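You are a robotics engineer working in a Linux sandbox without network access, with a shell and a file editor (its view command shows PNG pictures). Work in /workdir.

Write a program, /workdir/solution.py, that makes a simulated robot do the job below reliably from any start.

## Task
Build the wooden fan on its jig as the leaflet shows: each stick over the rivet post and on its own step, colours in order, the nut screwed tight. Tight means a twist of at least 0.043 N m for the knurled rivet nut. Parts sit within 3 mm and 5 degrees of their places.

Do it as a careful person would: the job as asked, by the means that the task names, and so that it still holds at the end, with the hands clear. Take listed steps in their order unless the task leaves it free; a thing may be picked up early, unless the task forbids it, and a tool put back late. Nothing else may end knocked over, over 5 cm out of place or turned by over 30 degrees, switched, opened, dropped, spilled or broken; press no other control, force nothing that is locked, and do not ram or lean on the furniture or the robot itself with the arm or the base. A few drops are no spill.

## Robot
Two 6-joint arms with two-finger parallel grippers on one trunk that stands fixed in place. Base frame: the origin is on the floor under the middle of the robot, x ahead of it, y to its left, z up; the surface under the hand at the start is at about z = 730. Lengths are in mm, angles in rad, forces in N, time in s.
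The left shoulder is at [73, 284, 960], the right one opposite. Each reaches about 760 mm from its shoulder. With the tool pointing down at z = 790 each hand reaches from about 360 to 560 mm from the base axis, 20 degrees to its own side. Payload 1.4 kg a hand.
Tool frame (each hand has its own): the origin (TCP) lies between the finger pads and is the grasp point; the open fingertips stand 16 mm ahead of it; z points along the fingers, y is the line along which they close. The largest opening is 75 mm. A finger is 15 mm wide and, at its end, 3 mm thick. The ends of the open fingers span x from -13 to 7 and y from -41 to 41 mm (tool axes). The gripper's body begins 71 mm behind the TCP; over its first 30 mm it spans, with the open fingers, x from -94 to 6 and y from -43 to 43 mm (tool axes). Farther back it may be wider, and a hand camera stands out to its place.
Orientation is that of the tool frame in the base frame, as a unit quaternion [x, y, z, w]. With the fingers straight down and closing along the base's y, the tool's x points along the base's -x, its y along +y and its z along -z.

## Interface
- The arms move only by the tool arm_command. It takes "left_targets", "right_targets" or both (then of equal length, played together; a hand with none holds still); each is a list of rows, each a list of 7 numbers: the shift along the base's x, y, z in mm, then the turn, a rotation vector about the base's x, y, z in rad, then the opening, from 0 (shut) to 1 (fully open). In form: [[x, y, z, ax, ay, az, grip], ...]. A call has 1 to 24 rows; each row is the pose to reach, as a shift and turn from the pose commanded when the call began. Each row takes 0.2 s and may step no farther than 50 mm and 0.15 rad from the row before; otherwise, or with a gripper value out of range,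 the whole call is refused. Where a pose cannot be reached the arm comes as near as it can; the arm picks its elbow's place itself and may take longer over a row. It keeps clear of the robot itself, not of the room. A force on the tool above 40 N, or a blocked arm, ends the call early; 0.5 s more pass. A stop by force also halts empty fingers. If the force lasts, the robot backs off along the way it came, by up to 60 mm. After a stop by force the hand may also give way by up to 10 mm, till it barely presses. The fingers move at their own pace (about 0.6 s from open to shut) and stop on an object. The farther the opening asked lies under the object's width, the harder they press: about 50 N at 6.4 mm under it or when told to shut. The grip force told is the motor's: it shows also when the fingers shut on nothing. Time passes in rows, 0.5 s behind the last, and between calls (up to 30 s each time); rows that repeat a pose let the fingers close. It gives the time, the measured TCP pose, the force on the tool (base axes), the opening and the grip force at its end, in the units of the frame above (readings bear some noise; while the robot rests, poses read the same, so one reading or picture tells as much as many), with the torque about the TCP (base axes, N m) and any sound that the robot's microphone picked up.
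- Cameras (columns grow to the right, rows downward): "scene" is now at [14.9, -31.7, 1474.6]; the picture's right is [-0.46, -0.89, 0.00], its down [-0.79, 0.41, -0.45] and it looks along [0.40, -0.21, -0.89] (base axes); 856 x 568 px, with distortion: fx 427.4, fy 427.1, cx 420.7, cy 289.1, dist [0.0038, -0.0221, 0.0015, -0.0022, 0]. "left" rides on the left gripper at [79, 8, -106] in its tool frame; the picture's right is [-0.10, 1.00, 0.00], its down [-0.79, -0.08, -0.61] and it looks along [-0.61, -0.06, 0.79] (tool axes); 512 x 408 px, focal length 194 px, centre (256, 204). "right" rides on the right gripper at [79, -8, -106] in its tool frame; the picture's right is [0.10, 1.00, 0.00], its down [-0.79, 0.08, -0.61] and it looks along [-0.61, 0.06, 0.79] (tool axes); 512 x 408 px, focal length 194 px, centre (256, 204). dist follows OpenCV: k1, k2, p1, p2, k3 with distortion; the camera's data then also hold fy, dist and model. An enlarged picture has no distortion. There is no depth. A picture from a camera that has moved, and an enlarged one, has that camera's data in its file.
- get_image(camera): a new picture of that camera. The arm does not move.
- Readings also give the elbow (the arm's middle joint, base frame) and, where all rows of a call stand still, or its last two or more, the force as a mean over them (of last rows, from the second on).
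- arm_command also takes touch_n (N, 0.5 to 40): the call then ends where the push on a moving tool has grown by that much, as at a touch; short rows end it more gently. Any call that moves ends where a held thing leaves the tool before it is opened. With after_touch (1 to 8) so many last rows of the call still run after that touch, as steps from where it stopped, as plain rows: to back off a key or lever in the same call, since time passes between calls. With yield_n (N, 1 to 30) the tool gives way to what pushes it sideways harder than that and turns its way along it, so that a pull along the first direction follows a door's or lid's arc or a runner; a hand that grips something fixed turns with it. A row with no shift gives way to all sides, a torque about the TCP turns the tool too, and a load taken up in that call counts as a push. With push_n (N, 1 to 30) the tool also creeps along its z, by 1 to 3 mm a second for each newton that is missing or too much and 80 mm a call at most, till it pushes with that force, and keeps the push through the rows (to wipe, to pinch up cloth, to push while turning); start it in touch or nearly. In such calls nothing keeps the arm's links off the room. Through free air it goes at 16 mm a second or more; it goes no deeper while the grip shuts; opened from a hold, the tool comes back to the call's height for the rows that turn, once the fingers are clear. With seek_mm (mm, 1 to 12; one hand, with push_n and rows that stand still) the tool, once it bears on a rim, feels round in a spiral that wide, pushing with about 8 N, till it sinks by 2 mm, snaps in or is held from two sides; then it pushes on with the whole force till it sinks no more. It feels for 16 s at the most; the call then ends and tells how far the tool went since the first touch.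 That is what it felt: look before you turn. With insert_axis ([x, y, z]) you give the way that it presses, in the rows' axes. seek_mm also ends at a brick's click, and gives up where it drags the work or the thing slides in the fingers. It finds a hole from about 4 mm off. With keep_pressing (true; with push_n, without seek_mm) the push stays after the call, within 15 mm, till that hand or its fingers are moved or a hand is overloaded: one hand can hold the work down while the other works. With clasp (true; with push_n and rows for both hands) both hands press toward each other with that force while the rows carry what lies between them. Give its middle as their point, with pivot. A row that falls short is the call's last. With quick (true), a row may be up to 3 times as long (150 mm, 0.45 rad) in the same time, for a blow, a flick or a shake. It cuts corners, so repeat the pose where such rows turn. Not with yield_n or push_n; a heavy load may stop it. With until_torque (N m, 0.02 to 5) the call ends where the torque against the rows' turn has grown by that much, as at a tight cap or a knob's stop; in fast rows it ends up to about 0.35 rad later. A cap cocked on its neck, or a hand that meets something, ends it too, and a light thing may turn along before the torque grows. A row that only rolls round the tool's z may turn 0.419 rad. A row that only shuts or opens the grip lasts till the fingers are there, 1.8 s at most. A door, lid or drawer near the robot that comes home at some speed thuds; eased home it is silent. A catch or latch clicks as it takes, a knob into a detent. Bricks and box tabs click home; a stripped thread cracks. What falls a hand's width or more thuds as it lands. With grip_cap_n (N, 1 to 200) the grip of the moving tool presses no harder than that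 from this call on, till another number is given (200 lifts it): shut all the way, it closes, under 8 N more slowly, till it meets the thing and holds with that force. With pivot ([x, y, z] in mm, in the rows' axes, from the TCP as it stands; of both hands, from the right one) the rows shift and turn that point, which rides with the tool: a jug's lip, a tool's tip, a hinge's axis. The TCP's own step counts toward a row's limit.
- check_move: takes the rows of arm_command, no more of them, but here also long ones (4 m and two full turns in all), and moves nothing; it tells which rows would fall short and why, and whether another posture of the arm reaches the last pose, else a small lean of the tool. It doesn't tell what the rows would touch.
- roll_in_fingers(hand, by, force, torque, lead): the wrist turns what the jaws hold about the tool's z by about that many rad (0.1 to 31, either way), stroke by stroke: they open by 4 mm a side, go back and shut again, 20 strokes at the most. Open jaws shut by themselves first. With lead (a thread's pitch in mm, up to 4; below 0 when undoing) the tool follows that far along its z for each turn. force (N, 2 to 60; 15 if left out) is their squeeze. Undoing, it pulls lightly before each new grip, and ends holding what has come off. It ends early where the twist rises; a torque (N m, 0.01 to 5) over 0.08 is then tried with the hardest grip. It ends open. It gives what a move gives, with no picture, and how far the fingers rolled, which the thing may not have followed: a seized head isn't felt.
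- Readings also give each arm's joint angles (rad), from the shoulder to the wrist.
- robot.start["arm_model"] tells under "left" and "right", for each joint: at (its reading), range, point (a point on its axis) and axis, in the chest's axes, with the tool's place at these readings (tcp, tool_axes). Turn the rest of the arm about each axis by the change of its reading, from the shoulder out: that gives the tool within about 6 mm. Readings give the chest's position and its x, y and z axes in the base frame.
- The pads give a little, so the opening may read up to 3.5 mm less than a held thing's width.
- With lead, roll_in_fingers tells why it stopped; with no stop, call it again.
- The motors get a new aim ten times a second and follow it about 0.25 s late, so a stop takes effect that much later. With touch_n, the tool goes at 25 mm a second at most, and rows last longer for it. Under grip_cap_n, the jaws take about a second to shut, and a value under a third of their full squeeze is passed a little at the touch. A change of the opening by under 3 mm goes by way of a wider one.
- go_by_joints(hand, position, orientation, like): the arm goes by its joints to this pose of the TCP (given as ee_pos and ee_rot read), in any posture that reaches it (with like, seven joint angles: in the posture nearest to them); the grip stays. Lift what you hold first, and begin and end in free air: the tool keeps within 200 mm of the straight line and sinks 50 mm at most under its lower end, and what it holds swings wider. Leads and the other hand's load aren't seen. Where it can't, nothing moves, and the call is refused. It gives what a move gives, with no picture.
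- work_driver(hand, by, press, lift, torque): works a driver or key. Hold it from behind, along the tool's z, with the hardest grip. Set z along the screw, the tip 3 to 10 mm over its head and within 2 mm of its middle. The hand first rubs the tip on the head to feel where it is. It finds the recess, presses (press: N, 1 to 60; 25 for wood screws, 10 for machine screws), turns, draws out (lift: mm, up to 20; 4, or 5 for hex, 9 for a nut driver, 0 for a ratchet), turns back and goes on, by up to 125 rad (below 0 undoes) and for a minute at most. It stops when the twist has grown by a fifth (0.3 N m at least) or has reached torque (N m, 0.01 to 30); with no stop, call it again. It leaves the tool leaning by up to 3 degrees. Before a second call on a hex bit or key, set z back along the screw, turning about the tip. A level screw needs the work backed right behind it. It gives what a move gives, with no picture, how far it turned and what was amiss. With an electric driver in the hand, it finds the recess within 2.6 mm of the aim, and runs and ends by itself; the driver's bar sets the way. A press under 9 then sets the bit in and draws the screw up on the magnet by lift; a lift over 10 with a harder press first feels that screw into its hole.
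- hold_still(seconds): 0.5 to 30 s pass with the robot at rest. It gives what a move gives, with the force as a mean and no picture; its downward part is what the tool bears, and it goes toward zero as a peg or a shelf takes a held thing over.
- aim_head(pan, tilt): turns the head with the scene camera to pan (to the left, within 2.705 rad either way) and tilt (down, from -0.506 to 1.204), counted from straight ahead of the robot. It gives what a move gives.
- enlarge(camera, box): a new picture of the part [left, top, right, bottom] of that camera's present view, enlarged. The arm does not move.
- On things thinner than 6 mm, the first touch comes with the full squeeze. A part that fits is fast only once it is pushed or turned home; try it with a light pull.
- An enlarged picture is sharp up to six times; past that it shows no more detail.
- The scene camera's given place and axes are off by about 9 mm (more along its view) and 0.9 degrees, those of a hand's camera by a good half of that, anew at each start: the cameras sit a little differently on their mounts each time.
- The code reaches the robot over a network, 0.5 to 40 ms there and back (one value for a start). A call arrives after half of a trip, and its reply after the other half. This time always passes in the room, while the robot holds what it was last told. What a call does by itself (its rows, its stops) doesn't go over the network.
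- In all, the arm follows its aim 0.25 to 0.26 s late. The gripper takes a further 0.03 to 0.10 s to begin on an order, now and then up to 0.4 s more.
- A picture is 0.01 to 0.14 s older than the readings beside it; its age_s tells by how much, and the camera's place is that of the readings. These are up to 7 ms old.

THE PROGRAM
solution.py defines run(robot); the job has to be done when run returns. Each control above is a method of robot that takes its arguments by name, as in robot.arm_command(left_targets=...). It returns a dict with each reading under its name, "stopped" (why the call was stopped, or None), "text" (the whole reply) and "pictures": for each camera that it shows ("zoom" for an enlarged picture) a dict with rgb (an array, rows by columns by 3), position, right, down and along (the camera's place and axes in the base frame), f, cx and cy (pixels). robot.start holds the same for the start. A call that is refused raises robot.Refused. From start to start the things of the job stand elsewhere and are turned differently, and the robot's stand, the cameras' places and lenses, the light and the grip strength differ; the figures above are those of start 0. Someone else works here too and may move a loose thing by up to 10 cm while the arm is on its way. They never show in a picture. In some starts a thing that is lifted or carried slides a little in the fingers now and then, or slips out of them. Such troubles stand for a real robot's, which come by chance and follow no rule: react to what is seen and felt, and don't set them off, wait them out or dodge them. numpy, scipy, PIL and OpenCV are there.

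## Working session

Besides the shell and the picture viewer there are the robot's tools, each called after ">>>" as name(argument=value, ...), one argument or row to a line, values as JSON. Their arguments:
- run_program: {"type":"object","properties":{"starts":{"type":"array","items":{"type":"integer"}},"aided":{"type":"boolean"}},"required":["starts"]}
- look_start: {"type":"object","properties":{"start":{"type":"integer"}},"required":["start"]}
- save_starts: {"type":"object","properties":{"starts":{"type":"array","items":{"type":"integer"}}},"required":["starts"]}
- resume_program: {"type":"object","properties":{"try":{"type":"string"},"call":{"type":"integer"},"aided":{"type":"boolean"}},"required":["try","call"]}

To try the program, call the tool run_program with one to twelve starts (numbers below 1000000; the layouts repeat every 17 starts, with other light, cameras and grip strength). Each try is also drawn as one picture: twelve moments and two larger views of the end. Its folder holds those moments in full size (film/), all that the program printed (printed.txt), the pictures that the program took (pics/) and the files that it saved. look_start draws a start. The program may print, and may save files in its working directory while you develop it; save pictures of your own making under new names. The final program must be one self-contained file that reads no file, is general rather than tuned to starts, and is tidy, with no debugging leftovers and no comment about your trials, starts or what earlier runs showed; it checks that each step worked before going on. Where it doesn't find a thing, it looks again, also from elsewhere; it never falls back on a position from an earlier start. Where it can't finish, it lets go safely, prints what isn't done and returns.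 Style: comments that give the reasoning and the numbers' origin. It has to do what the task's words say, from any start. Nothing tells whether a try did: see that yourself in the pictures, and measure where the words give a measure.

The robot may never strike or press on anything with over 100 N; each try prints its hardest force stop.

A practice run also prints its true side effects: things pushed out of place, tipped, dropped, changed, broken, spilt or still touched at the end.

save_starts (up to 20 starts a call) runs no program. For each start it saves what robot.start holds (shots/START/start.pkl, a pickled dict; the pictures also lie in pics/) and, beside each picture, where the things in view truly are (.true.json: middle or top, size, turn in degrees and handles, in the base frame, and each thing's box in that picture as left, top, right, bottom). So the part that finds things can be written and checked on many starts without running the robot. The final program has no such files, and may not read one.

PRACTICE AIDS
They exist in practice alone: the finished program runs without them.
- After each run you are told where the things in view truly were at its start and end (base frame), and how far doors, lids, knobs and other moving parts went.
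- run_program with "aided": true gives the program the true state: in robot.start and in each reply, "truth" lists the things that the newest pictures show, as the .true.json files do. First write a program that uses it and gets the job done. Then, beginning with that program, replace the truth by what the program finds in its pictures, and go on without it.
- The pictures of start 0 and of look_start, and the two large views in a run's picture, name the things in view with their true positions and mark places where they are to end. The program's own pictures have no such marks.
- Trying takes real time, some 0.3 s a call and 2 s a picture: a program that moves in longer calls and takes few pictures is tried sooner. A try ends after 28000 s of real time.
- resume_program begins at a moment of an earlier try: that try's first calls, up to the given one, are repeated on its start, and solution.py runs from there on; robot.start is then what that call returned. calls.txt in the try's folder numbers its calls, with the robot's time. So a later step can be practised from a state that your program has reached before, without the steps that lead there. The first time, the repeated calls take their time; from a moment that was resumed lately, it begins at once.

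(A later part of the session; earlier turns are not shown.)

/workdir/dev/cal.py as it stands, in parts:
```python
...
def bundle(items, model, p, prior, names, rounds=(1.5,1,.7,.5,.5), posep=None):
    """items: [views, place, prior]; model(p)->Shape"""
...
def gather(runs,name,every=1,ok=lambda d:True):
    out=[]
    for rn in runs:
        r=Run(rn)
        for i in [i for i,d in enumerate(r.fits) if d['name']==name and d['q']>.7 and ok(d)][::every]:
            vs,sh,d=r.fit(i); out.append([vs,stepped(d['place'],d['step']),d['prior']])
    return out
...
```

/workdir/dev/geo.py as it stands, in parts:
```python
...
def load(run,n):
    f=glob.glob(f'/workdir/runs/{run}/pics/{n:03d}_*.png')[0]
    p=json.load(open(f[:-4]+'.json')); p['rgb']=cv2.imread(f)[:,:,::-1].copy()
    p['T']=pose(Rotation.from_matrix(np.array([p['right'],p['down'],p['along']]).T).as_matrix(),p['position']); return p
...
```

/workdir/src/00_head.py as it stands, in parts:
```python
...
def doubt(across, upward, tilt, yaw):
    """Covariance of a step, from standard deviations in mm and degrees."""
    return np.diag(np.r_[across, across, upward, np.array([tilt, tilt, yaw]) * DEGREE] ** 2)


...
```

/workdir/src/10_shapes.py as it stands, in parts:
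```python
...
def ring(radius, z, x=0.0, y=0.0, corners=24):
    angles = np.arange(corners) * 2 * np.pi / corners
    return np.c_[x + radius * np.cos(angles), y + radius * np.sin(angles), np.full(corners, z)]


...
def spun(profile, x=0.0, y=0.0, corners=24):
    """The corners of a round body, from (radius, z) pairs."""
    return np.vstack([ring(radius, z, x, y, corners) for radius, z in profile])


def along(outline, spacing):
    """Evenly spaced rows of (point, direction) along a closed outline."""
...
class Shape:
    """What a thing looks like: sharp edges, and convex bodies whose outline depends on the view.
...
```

```bash
cd /workdir && head -c 9000 runs/010_start0/log.txt | cut -c1-170; cat dev/mont.py
```

```text
[   7.2 c3]   fit0 other q=0.97 n=204 r=14 [-6.11  1.21  1.08 -0.12  0.05  0.31] 0.07s
[   7.2 c3] cal True
[   8.7 c5]   fit1 JIG q=0.84 n=398 r=62 [ 6.46 -2.43 -1.51 -0.27 -2.09  3.6 ] 0.18s
[   8.7 c5]     learn jig [ 313.13 -225.11  741.99] 1.3 off [-0.41  0.74 -0.66  1.69  0.71 -1.83] left [ 1.07  0.18  0.25 -0.01  0.18 -0.03]
[  11.2 c7]   fit2 JIG q=0.88 n=370 r=20 [ 1.1   4.34 -2.43  0.24 -0.15  0.29] 0.15s
[  11.2 c7]     learn jig [ 312.81 -223.38  741.99] 1.7 off [-0.47  0.53 -0.58  1.95  0.65 -1.76] left [ 0.47 -0.47  1.2  -0.15  0.15  0.04]
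[  15.1 c9]   fit3 JIG q=0.86 n=366 r=21 [-1.73 -3.83 -1.28 -0.04  0.08 -0.37] 0.17s
[  15.1 c9]     learn jig [ 311.75 -225.1   741.99] 0.5 off [-0.49  0.38 -0.51  2.    0.66 -2.4 ] left [ 0.29  0.64  1.08 -0.   -0.02 -0.1 ]
[  15.1 c9] CHECKPOINT seen
[  15.1 c9] pick right post 
[  17.6 c11]   fit4 POST q=0.89 n=227 r=20 [-4.3   4.05 -0.67 -0.17  0.13  1.11] 0.10s
[  17.6 c11]     learn post [ 221.07 -226.01  729.98] 2.8 off [-0.9   0.48 -0.68  2.01  0.69 -2.33] left [ 0.64 -0.63  0.95  0.11 -0.1  -0.01]
[  21.1 c12]   settle miss(read) [-2.5  -0.26 -1.54 -0.17  0.6   0.23] dq [3.31 8.8  1.61 0.3  2.03 0.7 ] [ 1  1  1 -1  1  1]
[  21.1 c13]   fit5 POST q=0.88 n=227 r=8 [-1.11  0.92 -1.72  0.11  0.25  0.13] 0.04s
[  21.1 c13]     learn post [ 220.85 -225.84  729.96] 2.8 off [-0.93  0.37 -0.6   1.99  0.64 -2.37] left [ 0.66 -0.54  2.24 -0.02 -0.24 -0.01]
[  24.7 c14]   settle miss(read) [-2.33 -1.44 -1.   -0.01  0.59  0.32] dq [-3.33  4.15  3.74  1.49  4.33  8.87] [ 1  1  1 -1  1  1]
[  24.7 c15]   fit6 POST q=0.85 n=227 r=6 [-0.19  0.   -0.51 -0.09  0.04  0.01] 0.04s
[  24.7 c15]     learn post [ 220.82 -225.65  729.95] 2.8 off [-0.94  0.34 -0.59  1.98  0.65 -2.38] left [ 0.62 -0.59  2.5   0.05 -0.24 -0.01]
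[  28.3 c16]   settle miss(read) [-1.71 -0.79 -1.39 -0.01  0.07  0.09] dq [ 0.34  0.96  8.24 -8.    0.33  1.27] [ 1  1  1 -1  1  1]
[  28.3 c17]   fit7 POST q=0.90 n=227 r=6 [-0.1   0.47 -0.4   0.02  0.07  0.05] 0.04s
[  28.3 c17]     learn post [ 220.91 -225.43  729.94] 2.9 off [-0.95  0.32 -0.58  1.97  0.64 -2.38] left [ 0.51 -0.65  2.6   0.02 -0.27 -0.02]
[  31.9 c18]   settle miss(read) [-0.79  0.18 -0.53 -0.12  0.24 -0.1 ] dq [ 1.93  4.57 -1.19  1.31  0.08 -3.73] [ 1  1  1 -1  1  1]
[  31.9 c19]   fit8 POST q=0.88 n=227 r=6 [-0.05 -0.08 -0.24 -0.09  0.1  -0.03] 0.04s
[  31.9 c19]     learn post [ 221.09 -225.28  729.94] 2.9 off [-0.95  0.3  -0.56  1.95  0.65 -2.37] left [ 0.35 -0.65  2.61  0.09 -0.31 -0.01]
[  33.0 c20]   fingers 0 -> 4.2 49.7
[  36.5 c24]   fit9 JIG q=0.85 n=308 r=16 [ 1.95  1.48  0.45  0.   -0.52  0.09] 0.06s
[  36.5 c24]     learn jig [ 312.43 -226.15  742.04] -0.0 off [-0.96  0.33 -0.56  2.02  0.67 -2.51] left [ 0.35 -0.8   0.75  0.06  0.24 -0.05]
[  36.5 c24]   fit10 POST q=0.87 n=129 r=3 [ 0.16  0.31 -0.08 -0.36 -0.14  0.26] 0.03s
[  36.5 c24] in hand [ 1.12 -0.19  0.5  -0.45  0.11  0.33]
[  40.0 c25]   settle miss(read) [-0.14  0.42  0.37 -0.1  -0.22 -0.04] dq [ 2.88 -3.58  2.87 -2.47 -2.79 -3.55] [ 1  1  1 -1  1  1]
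[  40.0 c27]   fit11 JIG q=0.84 n=274 r=7 [-0.58  2.68 -0.82  0.28  0.04  0.54] 0.04s
[  40.0 c27]     learn jig [ 311.99 -225.33  742.03] 0.1 off [-0.99  0.28 -0.52  2.04  0.63 -2.61] left [ 0.53 -1.5   1.25 -0.18  0.16 -0.32]
[  40.0 c27]   fit12 POST q=0.92 n=130 r=3 [ 0.01  0.05  0.02  0.    0.02 -0.15] 0.03s
[  43.6 c28]   settle miss(read) [ 0.7   0.35 -0.42  0.25  0.    0.1 ] dq [-1.69  2.21 -1.62 -1.91  4.23  3.48] [ 1  1  1 -1  1  1]
[  43.6 c30]   fit13 JIG q=0.85 n=268 r=6 [ 0.02 -0.42 -0.02  0.09 -0.   -0.16] 0.04s
[  43.6 c30]     learn jig [ 312.04 -225.77  742.04] 0.0 off [-0.98  0.29 -0.53  2.04  0.61 -2.6 ] left [ 0.45 -0.98  1.08 -0.24  0.14 -0.22]
[  43.6 c30]   fit14 POST q=0.91 n=130 r=3 [-0.02 -0.02  0.02 -0.    0.02 -0.14] 0.03s
[  47.2 c31]   settle miss(read) [ 0.39  1.44  1.04  0.21 -0.11  0.16] dq [ 2.94 -2.99 -1.81  1.83  2.84 -0.08] [ 1  1  1 -1  1  1]
[  47.2 c33]   fit15 JIG q=0.85 n=270 r=6 [-0.04  0.38 -0.18  0.05 -0.03  0.09] 0.04s
[  47.2 c33]     learn jig [ 311.92 -225.65  742.03] 0.1 off [-0.98  0.29 -0.53  2.06  0.6  -2.61] left [ 0.47 -0.96  1.09 -0.26  0.15 -0.23]
[  47.2 c33]   fit16 POST q=0.91 n=129 r=3 [ 0.   -0.01  0.02 -0.    0.02 -0.07] 0.03s
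[  50.9 c34]   settle miss(read) [ 0.56  0.47  0.09 -0.07 -0.03  0.14] dq [ 1.95  1.68 -3.05  1.3  -1.34  0.45] [ 1  1  1 -1  1  1]
[  50.9 c36]   fit17 JIG q=0.86 n=270 r=6 [-0.03  0.52 -0.22  0.06 -0.05  0.12] 0.04s
[  50.9 c36]     learn jig [ 311.75 -225.47  742.03] 0.1 off [-0.99  0.28 -0.53  2.07  0.6  -2.61] left [ 0.52 -0.99  1.11 -0.28  0.18 -0.26]
[  50.9 c36]   fit18 POST q=0.91 n=129 r=3 [-0.03 -0.01  0.02 -0.    0.02 -0.04] 0.03s
[  54.5 c37]   settle miss(read) [ 1.04  0.56 -0.64  0.18 -0.13 -0.01] dq [-0.57  2.55 -1.3  -4.37  2.29  0.43] [ 1  1  1 -1  1  1]
[  54.5 c39]   fit19 JIG q=0.85 n=269 r=6 [ 0.33 -0.24 -0.33 -0.02 -0.03 -0.14] 0.04s
[  54.5 c39]     learn jig [ 311.87 -225.6   742.03] 0.1 off [-0.99  0.28 -0.53  2.08  0.6  -2.61] left [ 0.38 -0.8   1.26 -0.24  0.19 -0.17]
[  54.5 c39]   fit20 POST q=0.91 n=129 r=3 [ 0.01 -0.01  0.02 -0.    0.02 -0.04] 0.03s
[  58.2 c40]   settle miss(read) [ 0.49  1.07 -0.2   0.04  0.09 -0.24] dq [ 1.57  4.07 -4.92  2.07  1.19 -5.81] [ 1  1  1 -1  1  1]
[  58.2 c42]   fit21 JIG q=0.85 n=270 r=6 [-0.15  0.68 -0.1   0.11  0.02  0.15] 0.04s
[  58.2 c42]     learn jig [ 311.8  -225.41  742.03] 0.1 off [-0.99  0.27 -0.53  2.09  0.59 -2.63] left [ 0.37 -0.83  1.19 -0.3   0.15 -0.22]
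[  58.2 c42]   fit22 POST q=0.91 n=129 r=3 [-0.02 -0.01  0.02 -0.01  0.01 -0.02] 0.04s
[  58.2 c42] hover miss [ 0.6   0.59 -0.25 -0.05  0.06 -0.4 ]
[  61.0 c43]   sink miss(read) [-0.78 -0.44  7.76 -0.21  0.25 -0.14] F [0.1, 1.0, 9.0]
[  61.0 c44]   fit23 JIG q=0.85 n=267 r=9 [ 0.38 -0.29 -0.62 -0.06 -0.06 -0.07] 0.04s
[  61.0 c44]     learn jig [ 311.89 -225.5   742.03] 0.1 off [-0.99  0.25 -0.52  2.1   0.6  -2.62] left [ 0.29 -0.72  1.58 -0.22  0.19 -0.16]
[  61.0 c45] down [-1.34 -0.13  5.21 -0.12  0.29 -0.05]
[  61.0 c45] let_go right 
[  62.3 c46]   fingers 13.8 -> 14.3 0.1
[  64.2 c48]   fit24 JIG q=0.85 n=284 r=10 [-0.6  -0.69  1.75 -0.11  0.04 -0.12] 0.04s
[  64.2 c48]     learn jig [ 311.29 -225.78  742.03] 0.1 off [-0.99  0.21 -0.38  1.99  0.61 -2.58] left [ 0.37 -0.4  -0.26 -0.07  0.11 -0.05]
[  64.2 c49]   fit25 POST q=0.39 n=227 r=3 [ 0.8   0.09  6.12 -0.47 -0.34  0.03] 0.04s
[  64.2 c49] post [-0. -0. -7.  0.  0.  0.]
[  64.2 c49] CHECKPOINT post
[  64.2 c49] pick right washer 
[  68.0 c51]   fit26 WASHER q=0.93 n=95 r=20 [-11.51  -8.09  -1.27  -0.26   0.46  -0.62] 0.04s
[  68.0 c51]     learn washer [ 267.84 -590.83  752.28] -86.1 off [-0.16  0.13 -0.36  2.04  0.71 -2.78] left [ 1.31  0.81  1.01  0.18 -0.35 -0.1 ]
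[  71.4 c52]   settle miss(read) [-1.38 -0.3   2.01 -0.18 -0.02 -0.11] dq [-2.77 -8.64  5.79  0.01 -1.58  0.85] [ 1  1  1 -1  1  1]
[  71.4 c53]   fit27 WASHER q=0.92 n=95 r=7 [-0.67  0.66  0.27  0.17 -0.03 -0.41] 0.03s
[  71.4 c53]     learn washer [ 267.57 -590.73  752.28] -86.3 off [-0.09  0.15 -0.38  2.03  0.69 -2.67] left [ 1.14  0.46  0.58 -0.   -0.24 -0.05]
[  75.0 c54]   settle miss(read) [-1.03 -0.5   2.45 -0.15  0.13  0.07] dq [-1.24 -6.79  0.64  5.42 -3.47  2.54] [ 1  1  1 -1  1  1]
[  75.0 c55]   fit28 WASHER q=0.96 n=95 r=6 [-0.12 -0.11  0.12  0.07  0.02 -0.45] 0.03s
[  75.0 c55]     learn washer [ 267.63 -590.91  752.28] -86.5 off [-0.05  0.14 -0.36  2.01  0.68 -2.53] left [ 1.02  0.48  0.44 -0.06 -0.23 -0.  ]
[  78.6 c56]   settle miss(read) [-0.41  0.95  0.55  0.18  0.25  0.05] dq [ 1.39 -0.04 -1.46  6.61 -1.65 -0.48] [ 1  1  1 -1  1  1]
[  78.6 c57]   fit29 WASHER q=0.96 n=95 r=6 [-0.32  0.    0.27  0.15 -0.01 -0.31] 0.03s
[  78.6 c57]     learn washer [ 267.54 -591.17  752.28] -86.7 off [-0.    0.14 -0.35  1.98  0.66 -2.45] left [ 0.97  0.52  0.21 -0.17 -0.2   0.02]
[  79.7 c58]   fingers 0 -> 14.8 50.1
[  84.4 c62]   fit30 JIG q=0.89 n=294 r=17 [ 1.16  0.79 -0.4   0.   -0.43  0.19] 0.05s
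[  84.4 c62]     learn jig [ 309.85 -221.01  742.06] 1.3 off [-0.    0.16 -0.38  2.06  0.68 -2.47] left [ 0.47 -0.21  0.02 -0.05  0.3  -0.1 ]
[  84.4 c62]   fit31 WASHER q=0.84 n=57 r=3 [ 0.1   0.16  0.14 -0.06 -0.31 -0.24] 0.03s
[  84.4 c63]   fit32 POST q=0.42 n=227 r=3 [ 0.92 -0.33  0.06  3.35 -0.09  0.62] 0.04s
[  84.4 c63] post [-0. -0. -7.  0.  0.  0.]
[  84.4 c63] in hand [ 0.97 -0.16 -0.1   0.1   0.54 -0.6 ]
[  87.9 c64]   settle miss(read) [-0.96 -0.8  -0.27 -0.17 -0.07 -0.18] dq [-0.45 -3.34  6.08 -3.15 -3.1  -2.66] [ 1  1  1 -1  1  1]
[  87.9 c66]   fit33 JIG q=0.86 n=287 r=7 [-0.59  1.01 -0.62  0.14  0.02  0.03] 0.04s
[  87.9 c66]     learn jig [ 309.54 -220.77  742.05] 1.3 off [-0.    0.15 -0.38  2.07  0.67 -2.48] left [ 0.62 -0.4   0.6  -0.16  0.22 -0.09]
[  87.9 c66]   fit34 WASHER q=0.88 n=57 r=3 [-0.04  0.   -0.01 -0.   -0.01 -0.  ] 0.03s
[  91.5 c67]   settle miss(read) [ 1.14  0.18 -0.48 -0.06 -0.03  0.26] dq [ 0.89  4.69 -4.58 -0.36 -1.24  3.68] [ 1  1  1 -1  1  1]
[  91.
import sys,cv2,numpy as np,glob
def mont(files,out,cols=3,scale=1,labels=None):
    ims=[]
    for k,f in enumerate(files):
        i=cv2.imread(f) if isinstance(f,str) else f.copy()
        if ims and i.shape!=ims[0].shape: i=cv2.resize(i,ims[0].shape[1::-1])
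        elif scale!=1: i=cv2.resize(i,None,fx=scale,fy=scale,interpolation=cv2.INTER_AREA if scale<1 else cv2.INTER_CUBIC)
        l=labels[k] if labels else (f.split('/')[-1][:-4] if isinstance(f,str) else str(k))
        cv2.putText(i,l,(4,16),0,.5,(0,0,255),1,cv2.LINE_AA); ims.append(i)
    while len(ims)%cols: ims.append(np.zeros_like(ims[0]))
    cv2.imwrite(out,np.vstack([np.hstack(ims[i:i+cols]) for i in range(0,len(ims),cols)]))
if __name__=='__main__':
    run=sys.argv[1]; cols=int(sys.argv[2]); sc=float(sys.argv[3])
    fs=[]
    for a in sys.argv[4:]:
        r=range(int(a.split('-')[0]),int(a.split('-')[-1])+1)
        for n in r: fs+=glob.glob(f'runs/{run}/pics/{n:03d}_*.png')
    mont(fs,'my/m.png',cols,sc)
```

View /workdir/start0/pics/000_scene.png

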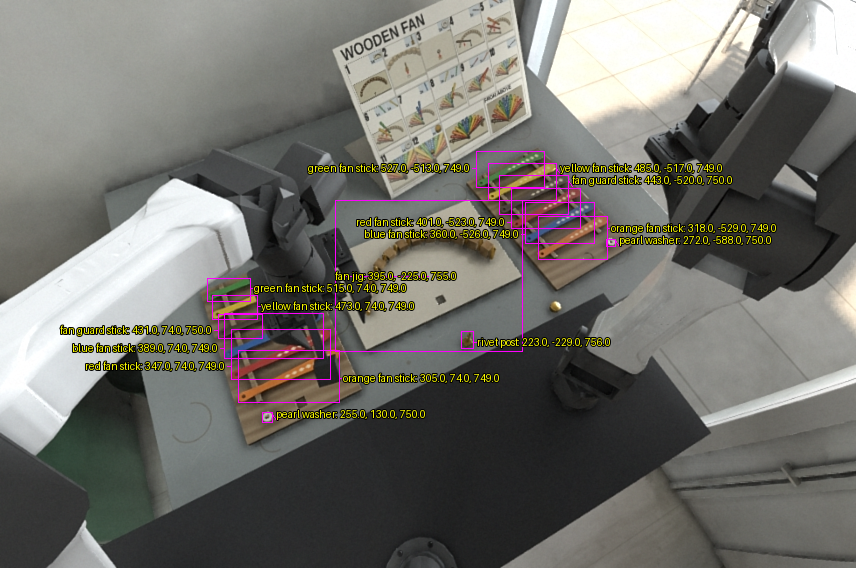

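```bash
cd /workdir && grep -n "fit" runs/010_start0/log.txt | awk '{print $3,$4,$5,$6}' | tr '\n' ';' | cut -c1-2500; python3 dev/v.py 010_start0 4 0.75 f1 f4 f8 f9 f10 f22 f26 f29 f31 f34 f50-51
```

```text
c3] fit0 other q=0.97;c5] fit1 JIG q=0.84;c7] fit2 JIG q=0.88;c9] fit3 JIG q=0.86;c11] fit4 POST q=0.89;c13] fit5 POST q=0.88;c15] fit6 POST q=0.85;c17] fit7 POST q=0.90;c19] fit8 POST q=0.88;c24] fit9 JIG q=0.85;c24] fit10 POST q=0.87;c27] fit11 JIG q=0.84;c27] fit12 POST q=0.92;c30] fit13 JIG q=0.85;c30] fit14 POST q=0.91;c33] fit15 JIG q=0.85;c33] fit16 POST q=0.91;c36] fit17 JIG q=0.86;c36] fit18 POST q=0.91;c39] fit19 JIG q=0.85;c39] fit20 POST q=0.91;c42] fit21 JIG q=0.85;c42] fit22 POST q=0.91;c44] fit23 JIG q=0.85;c48] fit24 JIG q=0.85;c49] fit25 POST q=0.39;c51] fit26 WASHER q=0.93;c53] fit27 WASHER q=0.92;c55] fit28 WASHER q=0.96;c57] fit29 WASHER q=0.96;c62] fit30 JIG q=0.89;c62] fit31 WASHER q=0.84;c63] fit32 POST q=0.42;c66] fit33 JIG q=0.86;c66] fit34 WASHER q=0.88;c69] fit35 JIG q=0.89;c69] fit36 WASHER q=0.93;c72] fit37 JIG q=0.88;c72] fit38 WASHER q=0.89;c75] fit39 JIG q=0.86;c75] fit40 WASHER q=0.89;c78] fit41 JIG q=0.88;c78] fit42 WASHER q=0.93;c81] fit43 JIG q=0.86;c82] fit44 WASHER q=0.50;c84] fit45 GUARD q=0.93;c86] fit46 GUARD q=0.82;c88] fit47 GUARD q=0.83;c90] fit48 GUARD q=0.84;c96] fit49 JIG q=0.85;c96] fit50 GUARD q=0.92;c97] fit51 POST q=0.65;c100] fit52 JIG q=0.84;c100] fit53 GUARD q=0.95;c103] fit54 JIG q=0.82;c103] fit55 GUARD q=0.95;c106] fit56 JIG q=0.85;c106] fit57 GUARD q=0.95;c109] fit58 JIG q=0.87;c109] fit59 GUARD q=0.95;c112] fit60 JIG q=0.89;c112] fit61 GUARD q=0.94;c115] fit62 JIG q=0.89;c115] fit63 GUARD q=0.97;c118] fit64 JIG q=0.92;c118] fit65 GUARD q=0.95;c121] fit66 JIG q=0.89;c122] fit67 GUARD q=0.93;c125] fit68 STICK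 q=1.00;c127] fit69 STICK q=0.97;c129] fit70 STICK q=0.98;c135] fit71 JIG q=0.76;c135] fit72 STICK q=0.95;c136] fit73 POST q=0.37;c139] fit74 JIG q=0.87;c139] fit75 STICK q=0.94;c142] fit76 JIG q=0.91;c142] fit77 STICK q=0.95;c145] fit78 JIG q=0.89;c145] fit79 STICK q=0.94;c148] fit80 JIG q=0.90;c148] fit81 STICK q=0.94;c151] fit82 JIG q=0.92;c151] fit83 STICK q=0.91;c154] fit84 JIG q=0.89;c155] fit85 STICK q=1.00;c158] fit86 STICK q=0.99;c160] fit87 STICK q=0.99;c162] fit88 STICK q=0.98;c164] fit89 STICK q=0.99;c170] fit90 JIG q=0.81;c170] fit91 STICK q=0.97;c171] fit92 POST q=0.35;c174] fit93 JIG q=0.89;c174] fit94 STICK q=0.95;c177] fit95 JIG q=0.89;c177] fit96 STICK q=0.98;c180] fit97 JIG q=0.89;c180] fit98 STICK q=0.98;c183] fit99 JIG q=0.90;c183] fit100 STICK q=0.95;c186] fit101 JIG q=0.89;c186] fit102 STICK q=0.95;c189] fit103 JIG q=0.84;c190] fit104 STICK q=0.40;c193] fit105 STICK q=0.99;
```

View /workdir/my/m.png

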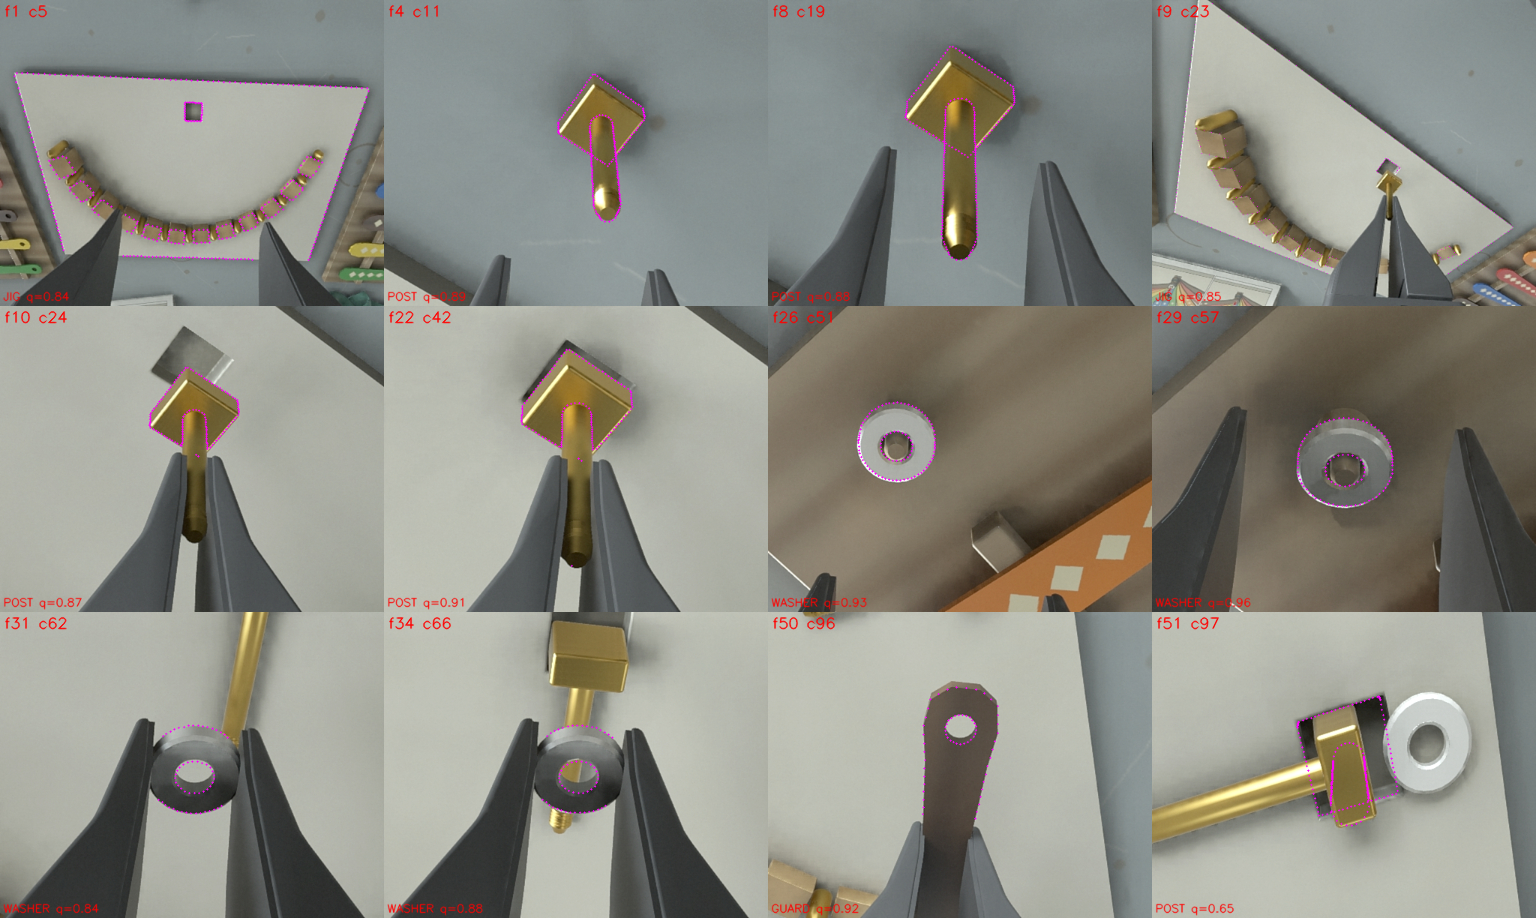

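```bash
cd /workdir && python3 - <<'E'
import pickle,numpy as np
np.set_printoptions(precision=0,suppress=True,linewidth=200)
L=pickle.load(open('my/layouts.pkl','rb'))
for s in range(17):
    print(s,len(L[s]),[(n[:3],tuple(int(v) for v in p[:2,3]),int(np.degrees(np.arctan2(p[1,0],p[0,0])))) for n,p in L[s] if n in('jig','post','nut','green','washer')])
E
python3 - <<'E'
import pickle,numpy as np,glob
np.set_printoptions(precision=1,suppress=True,linewidth=200)
F=np.array([6.5,19,12,8,11,10])*1e-3
for f in sorted(glob.glob('/workdir/runs/*/pecks.pkl')):
    P=pickle.load(open(f,'rb'))
    if not P: continue
    r=np.array([(c-j)-w*F for s,j,c,wa,w,u in P])*1e3; W=np.array([p[4] for p in P])
    print(f,len(P),'mean',r.mean(0),'sd',r.std(0),'ways',W.mean(0))
E
```

```text
0 17 [('jig', (317, -225), 0), ('gre', (515, 154), -90), ('gre', (521, -433), -86), ('pos', (223, -229), 2), ('was', (255, 130), -90), ('was', (272, -588), -86), ('nut', (207, -411), 0)]
1 16 [('jig', (317, -75), 0), ('gre', (515, 304), -90), ('gre', (532, -321), -99), ('pos', (288, 415), 174), ('was', (255, 280), -90), ('was', (255, -416), -99)]
2 16 [('jig', (417, -25), 0), ('gre', (615, 354), -90), ('gre', (608, -234), -89), ('pos', (550, 433), 70), ('was', (355, 330), -90), ('was', (351, -373), -89)]
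3 16 [('jig', (333, 166), -89), ('gre', (515, 454), -90), ('gre', (517, -99), -84), ('pos', (419, 545), 45), ('was', (255, 430), -90), ('was', (273, -261), -84)]
4 16 [('jig', (257, -132), -4), ('gre', (555, 261), -88), ('gre', (567, -356), -90), ('pos', (231, 201), 54), ('was', (296, 228), -88), ('was', (307, -492), -90)]
5 16 [('jig', (442, 26), -8), ('gre', (597, 413), -88), ('gre', (605, -223), -92), ('pos', (320, 139), 142), ('was', (339, 381), -88), ('was', (341, -348), -92)]
6 16 [('jig', (443, -40), 85), ('gre', (615, 404), -90), ('gre', (602, -227), -93), ('pos', (325, 468), -91), ('was', (355, 380), -90), ('was', (336, -348), -93)]
7 16 [('jig', (417, -25), 0), ('gre', (618, 353), -92), ('gre', (613, -295), -95), ('pos', (307, 129), 171), ('was', (359, 338), -92), ('was', (343, -406), -95)]
8 16 [('jig', (317, -125), 0), ('gre', (504, 257), -92), ('gre', (515, -345), -90), ('pos', (552, -36), 1), ('was', (244, 241), -92), ('was', (255, -480), -90)]
9 16 [('jig', (417, -25), 0), ('gre', (615, 354), -90), ('gre', (596, -257), -89), ('pos', (487, 392), 155), ('was', (355, 330), -90), ('was', (339, -396), -89)]
10 16 [('jig', (417, -125), 0), ('gre', (615, 254), -90), ('gre', (608, -377), -95), ('pos', (484, 293), 81), ('was', (355, 230), -90), ('was', (338, -490), -95)]
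11 16 [('jig', (270, -209), -6), ('gre', (515, 154), -90), ('gre', (493, -480), -91), ('pos', (208, 122), 85), ('was', (255, 130), -90), ('was', (231, -611), -91)]
12 16 [('jig', (367, -125), 0), ('gre', (565, 254), -90), ('gre', (559, -336), -83), ('pos', (237, 198), -128), ('was', (305, 230), -90), ('was', (318, -502), -83)]
13 16 [('jig', (420, -143), -1), ('gre', (565, 254), -90), ('gre', (574, -379), -94), ('pos', (370, 308), -106), ('was', (305, 230), -90), ('was', (306, -497), -94)]
14 16 [('jig', (367, -75), 0), ('gre', (565, 304), -90), ('gre', (582, -360), -98), ('pos', (368, 354), -153), ('was', (305, 280), -90), ('was', (306, -458), -98)]
15 16 [('jig', (367, -275), 0), ('gre', (552, 100), -93), ('gre', (566, -506), -85), ('pos', (250, -203), 127), ('was', (291, 88), -93), ('was', (320, -664), -85)]
16 16 [('jig', (319, -93), 12), ('gre', (565, 304), -90), ('gre', (565, -295), -90), ('pos', (246, 250), -9), ('was', (305, 280), -90), ('was', (305, -430), -90)]
/workdir/runs/011_start0/pecks.pkl 6 mean [-1.3 -7.2 -4.6  1.9 -2.6 -3.7] sd [2.3 2.5 1.7 1.1 2.2 2.4] ways [ 1.  1.  1. -1.  1.  1.]
/workdir/runs/012_start0/pecks.pkl 24 mean [-1.9 -4.7 -3.   0.2 -3.4 -2.5] sd [2.3 2.6 3.1 4.3 1.3 2.5] ways [ 1.  1.  1. -1.  1.  1.]
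```

```bash
cd /workdir && cat > my/c2.py <<'E'
import sys; sys.path.insert(0,'/workdir/dev')
from cal import *
def stick(th):
    def f(p):
        x0,y0,x1,y1,y2,x3,y3,y4,y5,x6,y6,x7,y7,hole,d0,dp,dl,w0,w1=p
        S=np.array([(x0,y0),(x1,y1),(0,y2),(x3,y3),(35,y4),(155,y5),(x6,y6),(x7,y7)]); side=np.c_[S,np.zeros(8)]; o=np.vstack([side*[1,-1,1],side[::-1]])
        L=[along(o,2.003),along(ring(hole,0),0.81)]
        for x,w in zip(d0+dp*np.arange(7),np.linspace(w0,w1,7)): L.append(along(np.array([[x-dl,0,0],[x,-w,0],[x+dl,0,0],[x,w,0]]),2.5))
        return Shape(L)
    return f
for nm in ('STICK','GUARD'):
    it=gather(['010_start0'],nm,1); print(nm,len(it))
    for i in it: i[2]=doubt(3,.7,1,2)
    bundle(it,stick(0),[-9,3,-6,7,8,8,7,5.5,11,165,8.5,170,3,3.3,76.4,12.6,4.9,3,5.6],[1]*15+[.001,1,1,1],'x0 y0 x1 y1 y2 x3 y3 y4 y5 x6 y6 x7 y7 hole d0 dp dl w0 w1')
def washer(p):
    r,h,c,t=p
    return Shape([along(ring(h,0),.81)],[spun([(r,-c),(r,c-t)])],spacing=.81)
it=gather(['010_start0'],'WASHER',1); print(len(it))
for i in it: i[2]=doubt(3,.5,1,2)
bundle(it,washer,[8,3.3,.5,4.3],[1,1,1,1],'r hole c t')
E
python3 my/c2.py; python3 dev/v.py 010_start0 3 1 f68 f70 f75 f82 f83 f85
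```

```text
STICK 33
median 0.056 {'x0': (-9.18, 0.08), 'y0': (2.74, 0.14), 'x1': (-5.92, 0.09), 'y1': (6.99, 0.05), 'y2': (8.04, 0.03), 'x3': (8.58, 0.46), 'y3': (6.93, 0.04), 'y4': (5.55, 0.02), 'y5': (11.14, 0.03), 'x6': (164.65, 0.52), 'y6': (8.47, 0.25), 'x7': (169.45, 0.28), 'y7': (2.92, 0.44), 'hole': (3.24, 0.02), 'd0': (75.97, 0.11), 'dp': (12.6, 0.0), 'dl': (4.7, 0.06), 'w0': (2.87, 0.07), 'w1': (5.89, 0.11)}
GUARD 13
median 0.063 {'x0': (-8.73, 0.07), 'y0': (3.01, 0.18), 'x1': (-5.78, 0.21), 'y1': (6.95, 0.07), 'y2': (8.03, 0.05), 'x3': (8.47, 0.65), 'y3': (6.96, 0.06), 'y4': (5.54, 0.04), 'y5': (11.14, 0.05), 'x6': (164.79, 0.67), 'y6': (8.32, 0.37), 'x7': (169.74, 0.43), 'y7': (2.88, 0.54), 'hole': (3.15, 0.03), 'd0': (76.24, 0.19), 'dp': (12.6, 0.0), 'dl': (4.73, 0.1), 'w0': (2.9, 0.11), 'w1': (5.89, 0.17)}
10
median 0.041 {'r': (8.14, 0.04), 'hole': (3.41, 0.02), 'c': (0.39, 0.1), 't': (3.36, 0.12)}
```

View /workdir/my/m.png

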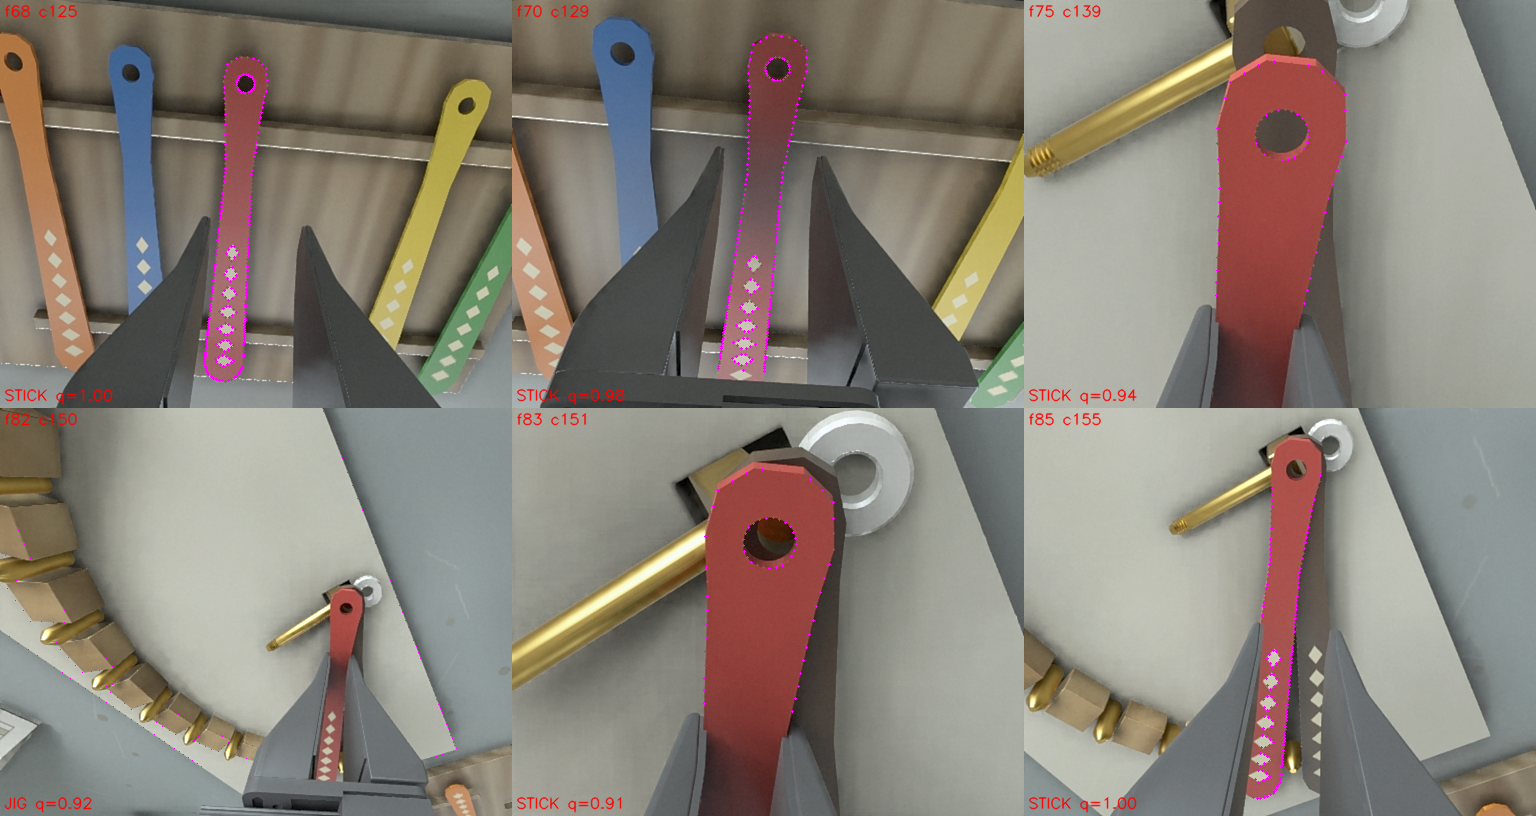

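```bash
cd /workdir && python3 - <<'E'
import json,glob
seen={}
for f in sorted(glob.glob('shots/*/pics/*.true.json')):
    d=json.load(open(f)); d=d if isinstance(d,list) else d.get('things',d)
    for t in d:
        n=t.get('name')
        if n not in seen: seen[n]=1; print(f.split('/')[1],{k:v for k,v in t.items() if k!='box'})
E
tail -30 runs/010_start0/printed.txt | cut -c1-250
```

```text
0 {'name': 'fan jig', 'centre': [395.0, -225.0, 755.0], 'size': [330.0, 210.0, 51.0], 'yaw': -90.0, 'tilt': 0, 'foot_top_z': [730.0, 781.0]}
0 {'name': 'rivet post', 'centre': [223.0, -229.0, 756.0], 'size': [16.0, 16.0, 52.0], 'yaw': 2.0, 'tilt': 0, 'foot_top_z': [730.0, 782.0]}
0 {'name': 'pearl washer', 'centre': [255.0, 130.0, 750.0], 'size': [16.0, 14.0, 4.0], 'yaw': -90.0, 'tilt': 0, 'foot_top_z': [748.0, 752.0]}
0 {'name': 'fan guard stick', 'centre': [443.0, -520.0, 750.0], 'size': [179.0, 22.0, 4.0], 'yaw': -86.0, 'tilt': 0, 'foot_top_z': [748.0, 751.0]}
0 {'name': 'red fan stick', 'centre': [347.0, 74.0, 749.0], 'size': [179.0, 22.0, 2.0], 'yaw': -90.0, 'tilt': 0, 'foot_top_z': [748.0, 750.0]}
0 {'name': 'orange fan stick', 'centre': [318.0, -529.0, 749.0], 'size': [179.0, 22.0, 2.0], 'yaw': -86.0, 'tilt': 0, 'foot_top_z': [748.0, 750.0]}
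0 {'name': 'yellow fan stick', 'centre': [473.0, 74.0, 749.0], 'size': [179.0, 22.0, 2.0], 'yaw': -90.0, 'tilt': 0, 'foot_top_z': [748.0, 750.0]}
0 {'name': 'green fan stick', 'centre': [527.0, -513.0, 749.0], 'size': [179.0, 22.0, 2.0], 'yaw': -86.0, 'tilt': 0, 'foot_top_z': [748.0, 750.0]}
0 {'name': 'blue fan stick', 'centre': [389.0, 74.0, 749.0], 'size': [179.0, 22.0, 2.0], 'yaw': -90.0, 'tilt': 0, 'foot_top_z': [748.0, 750.0]}
```

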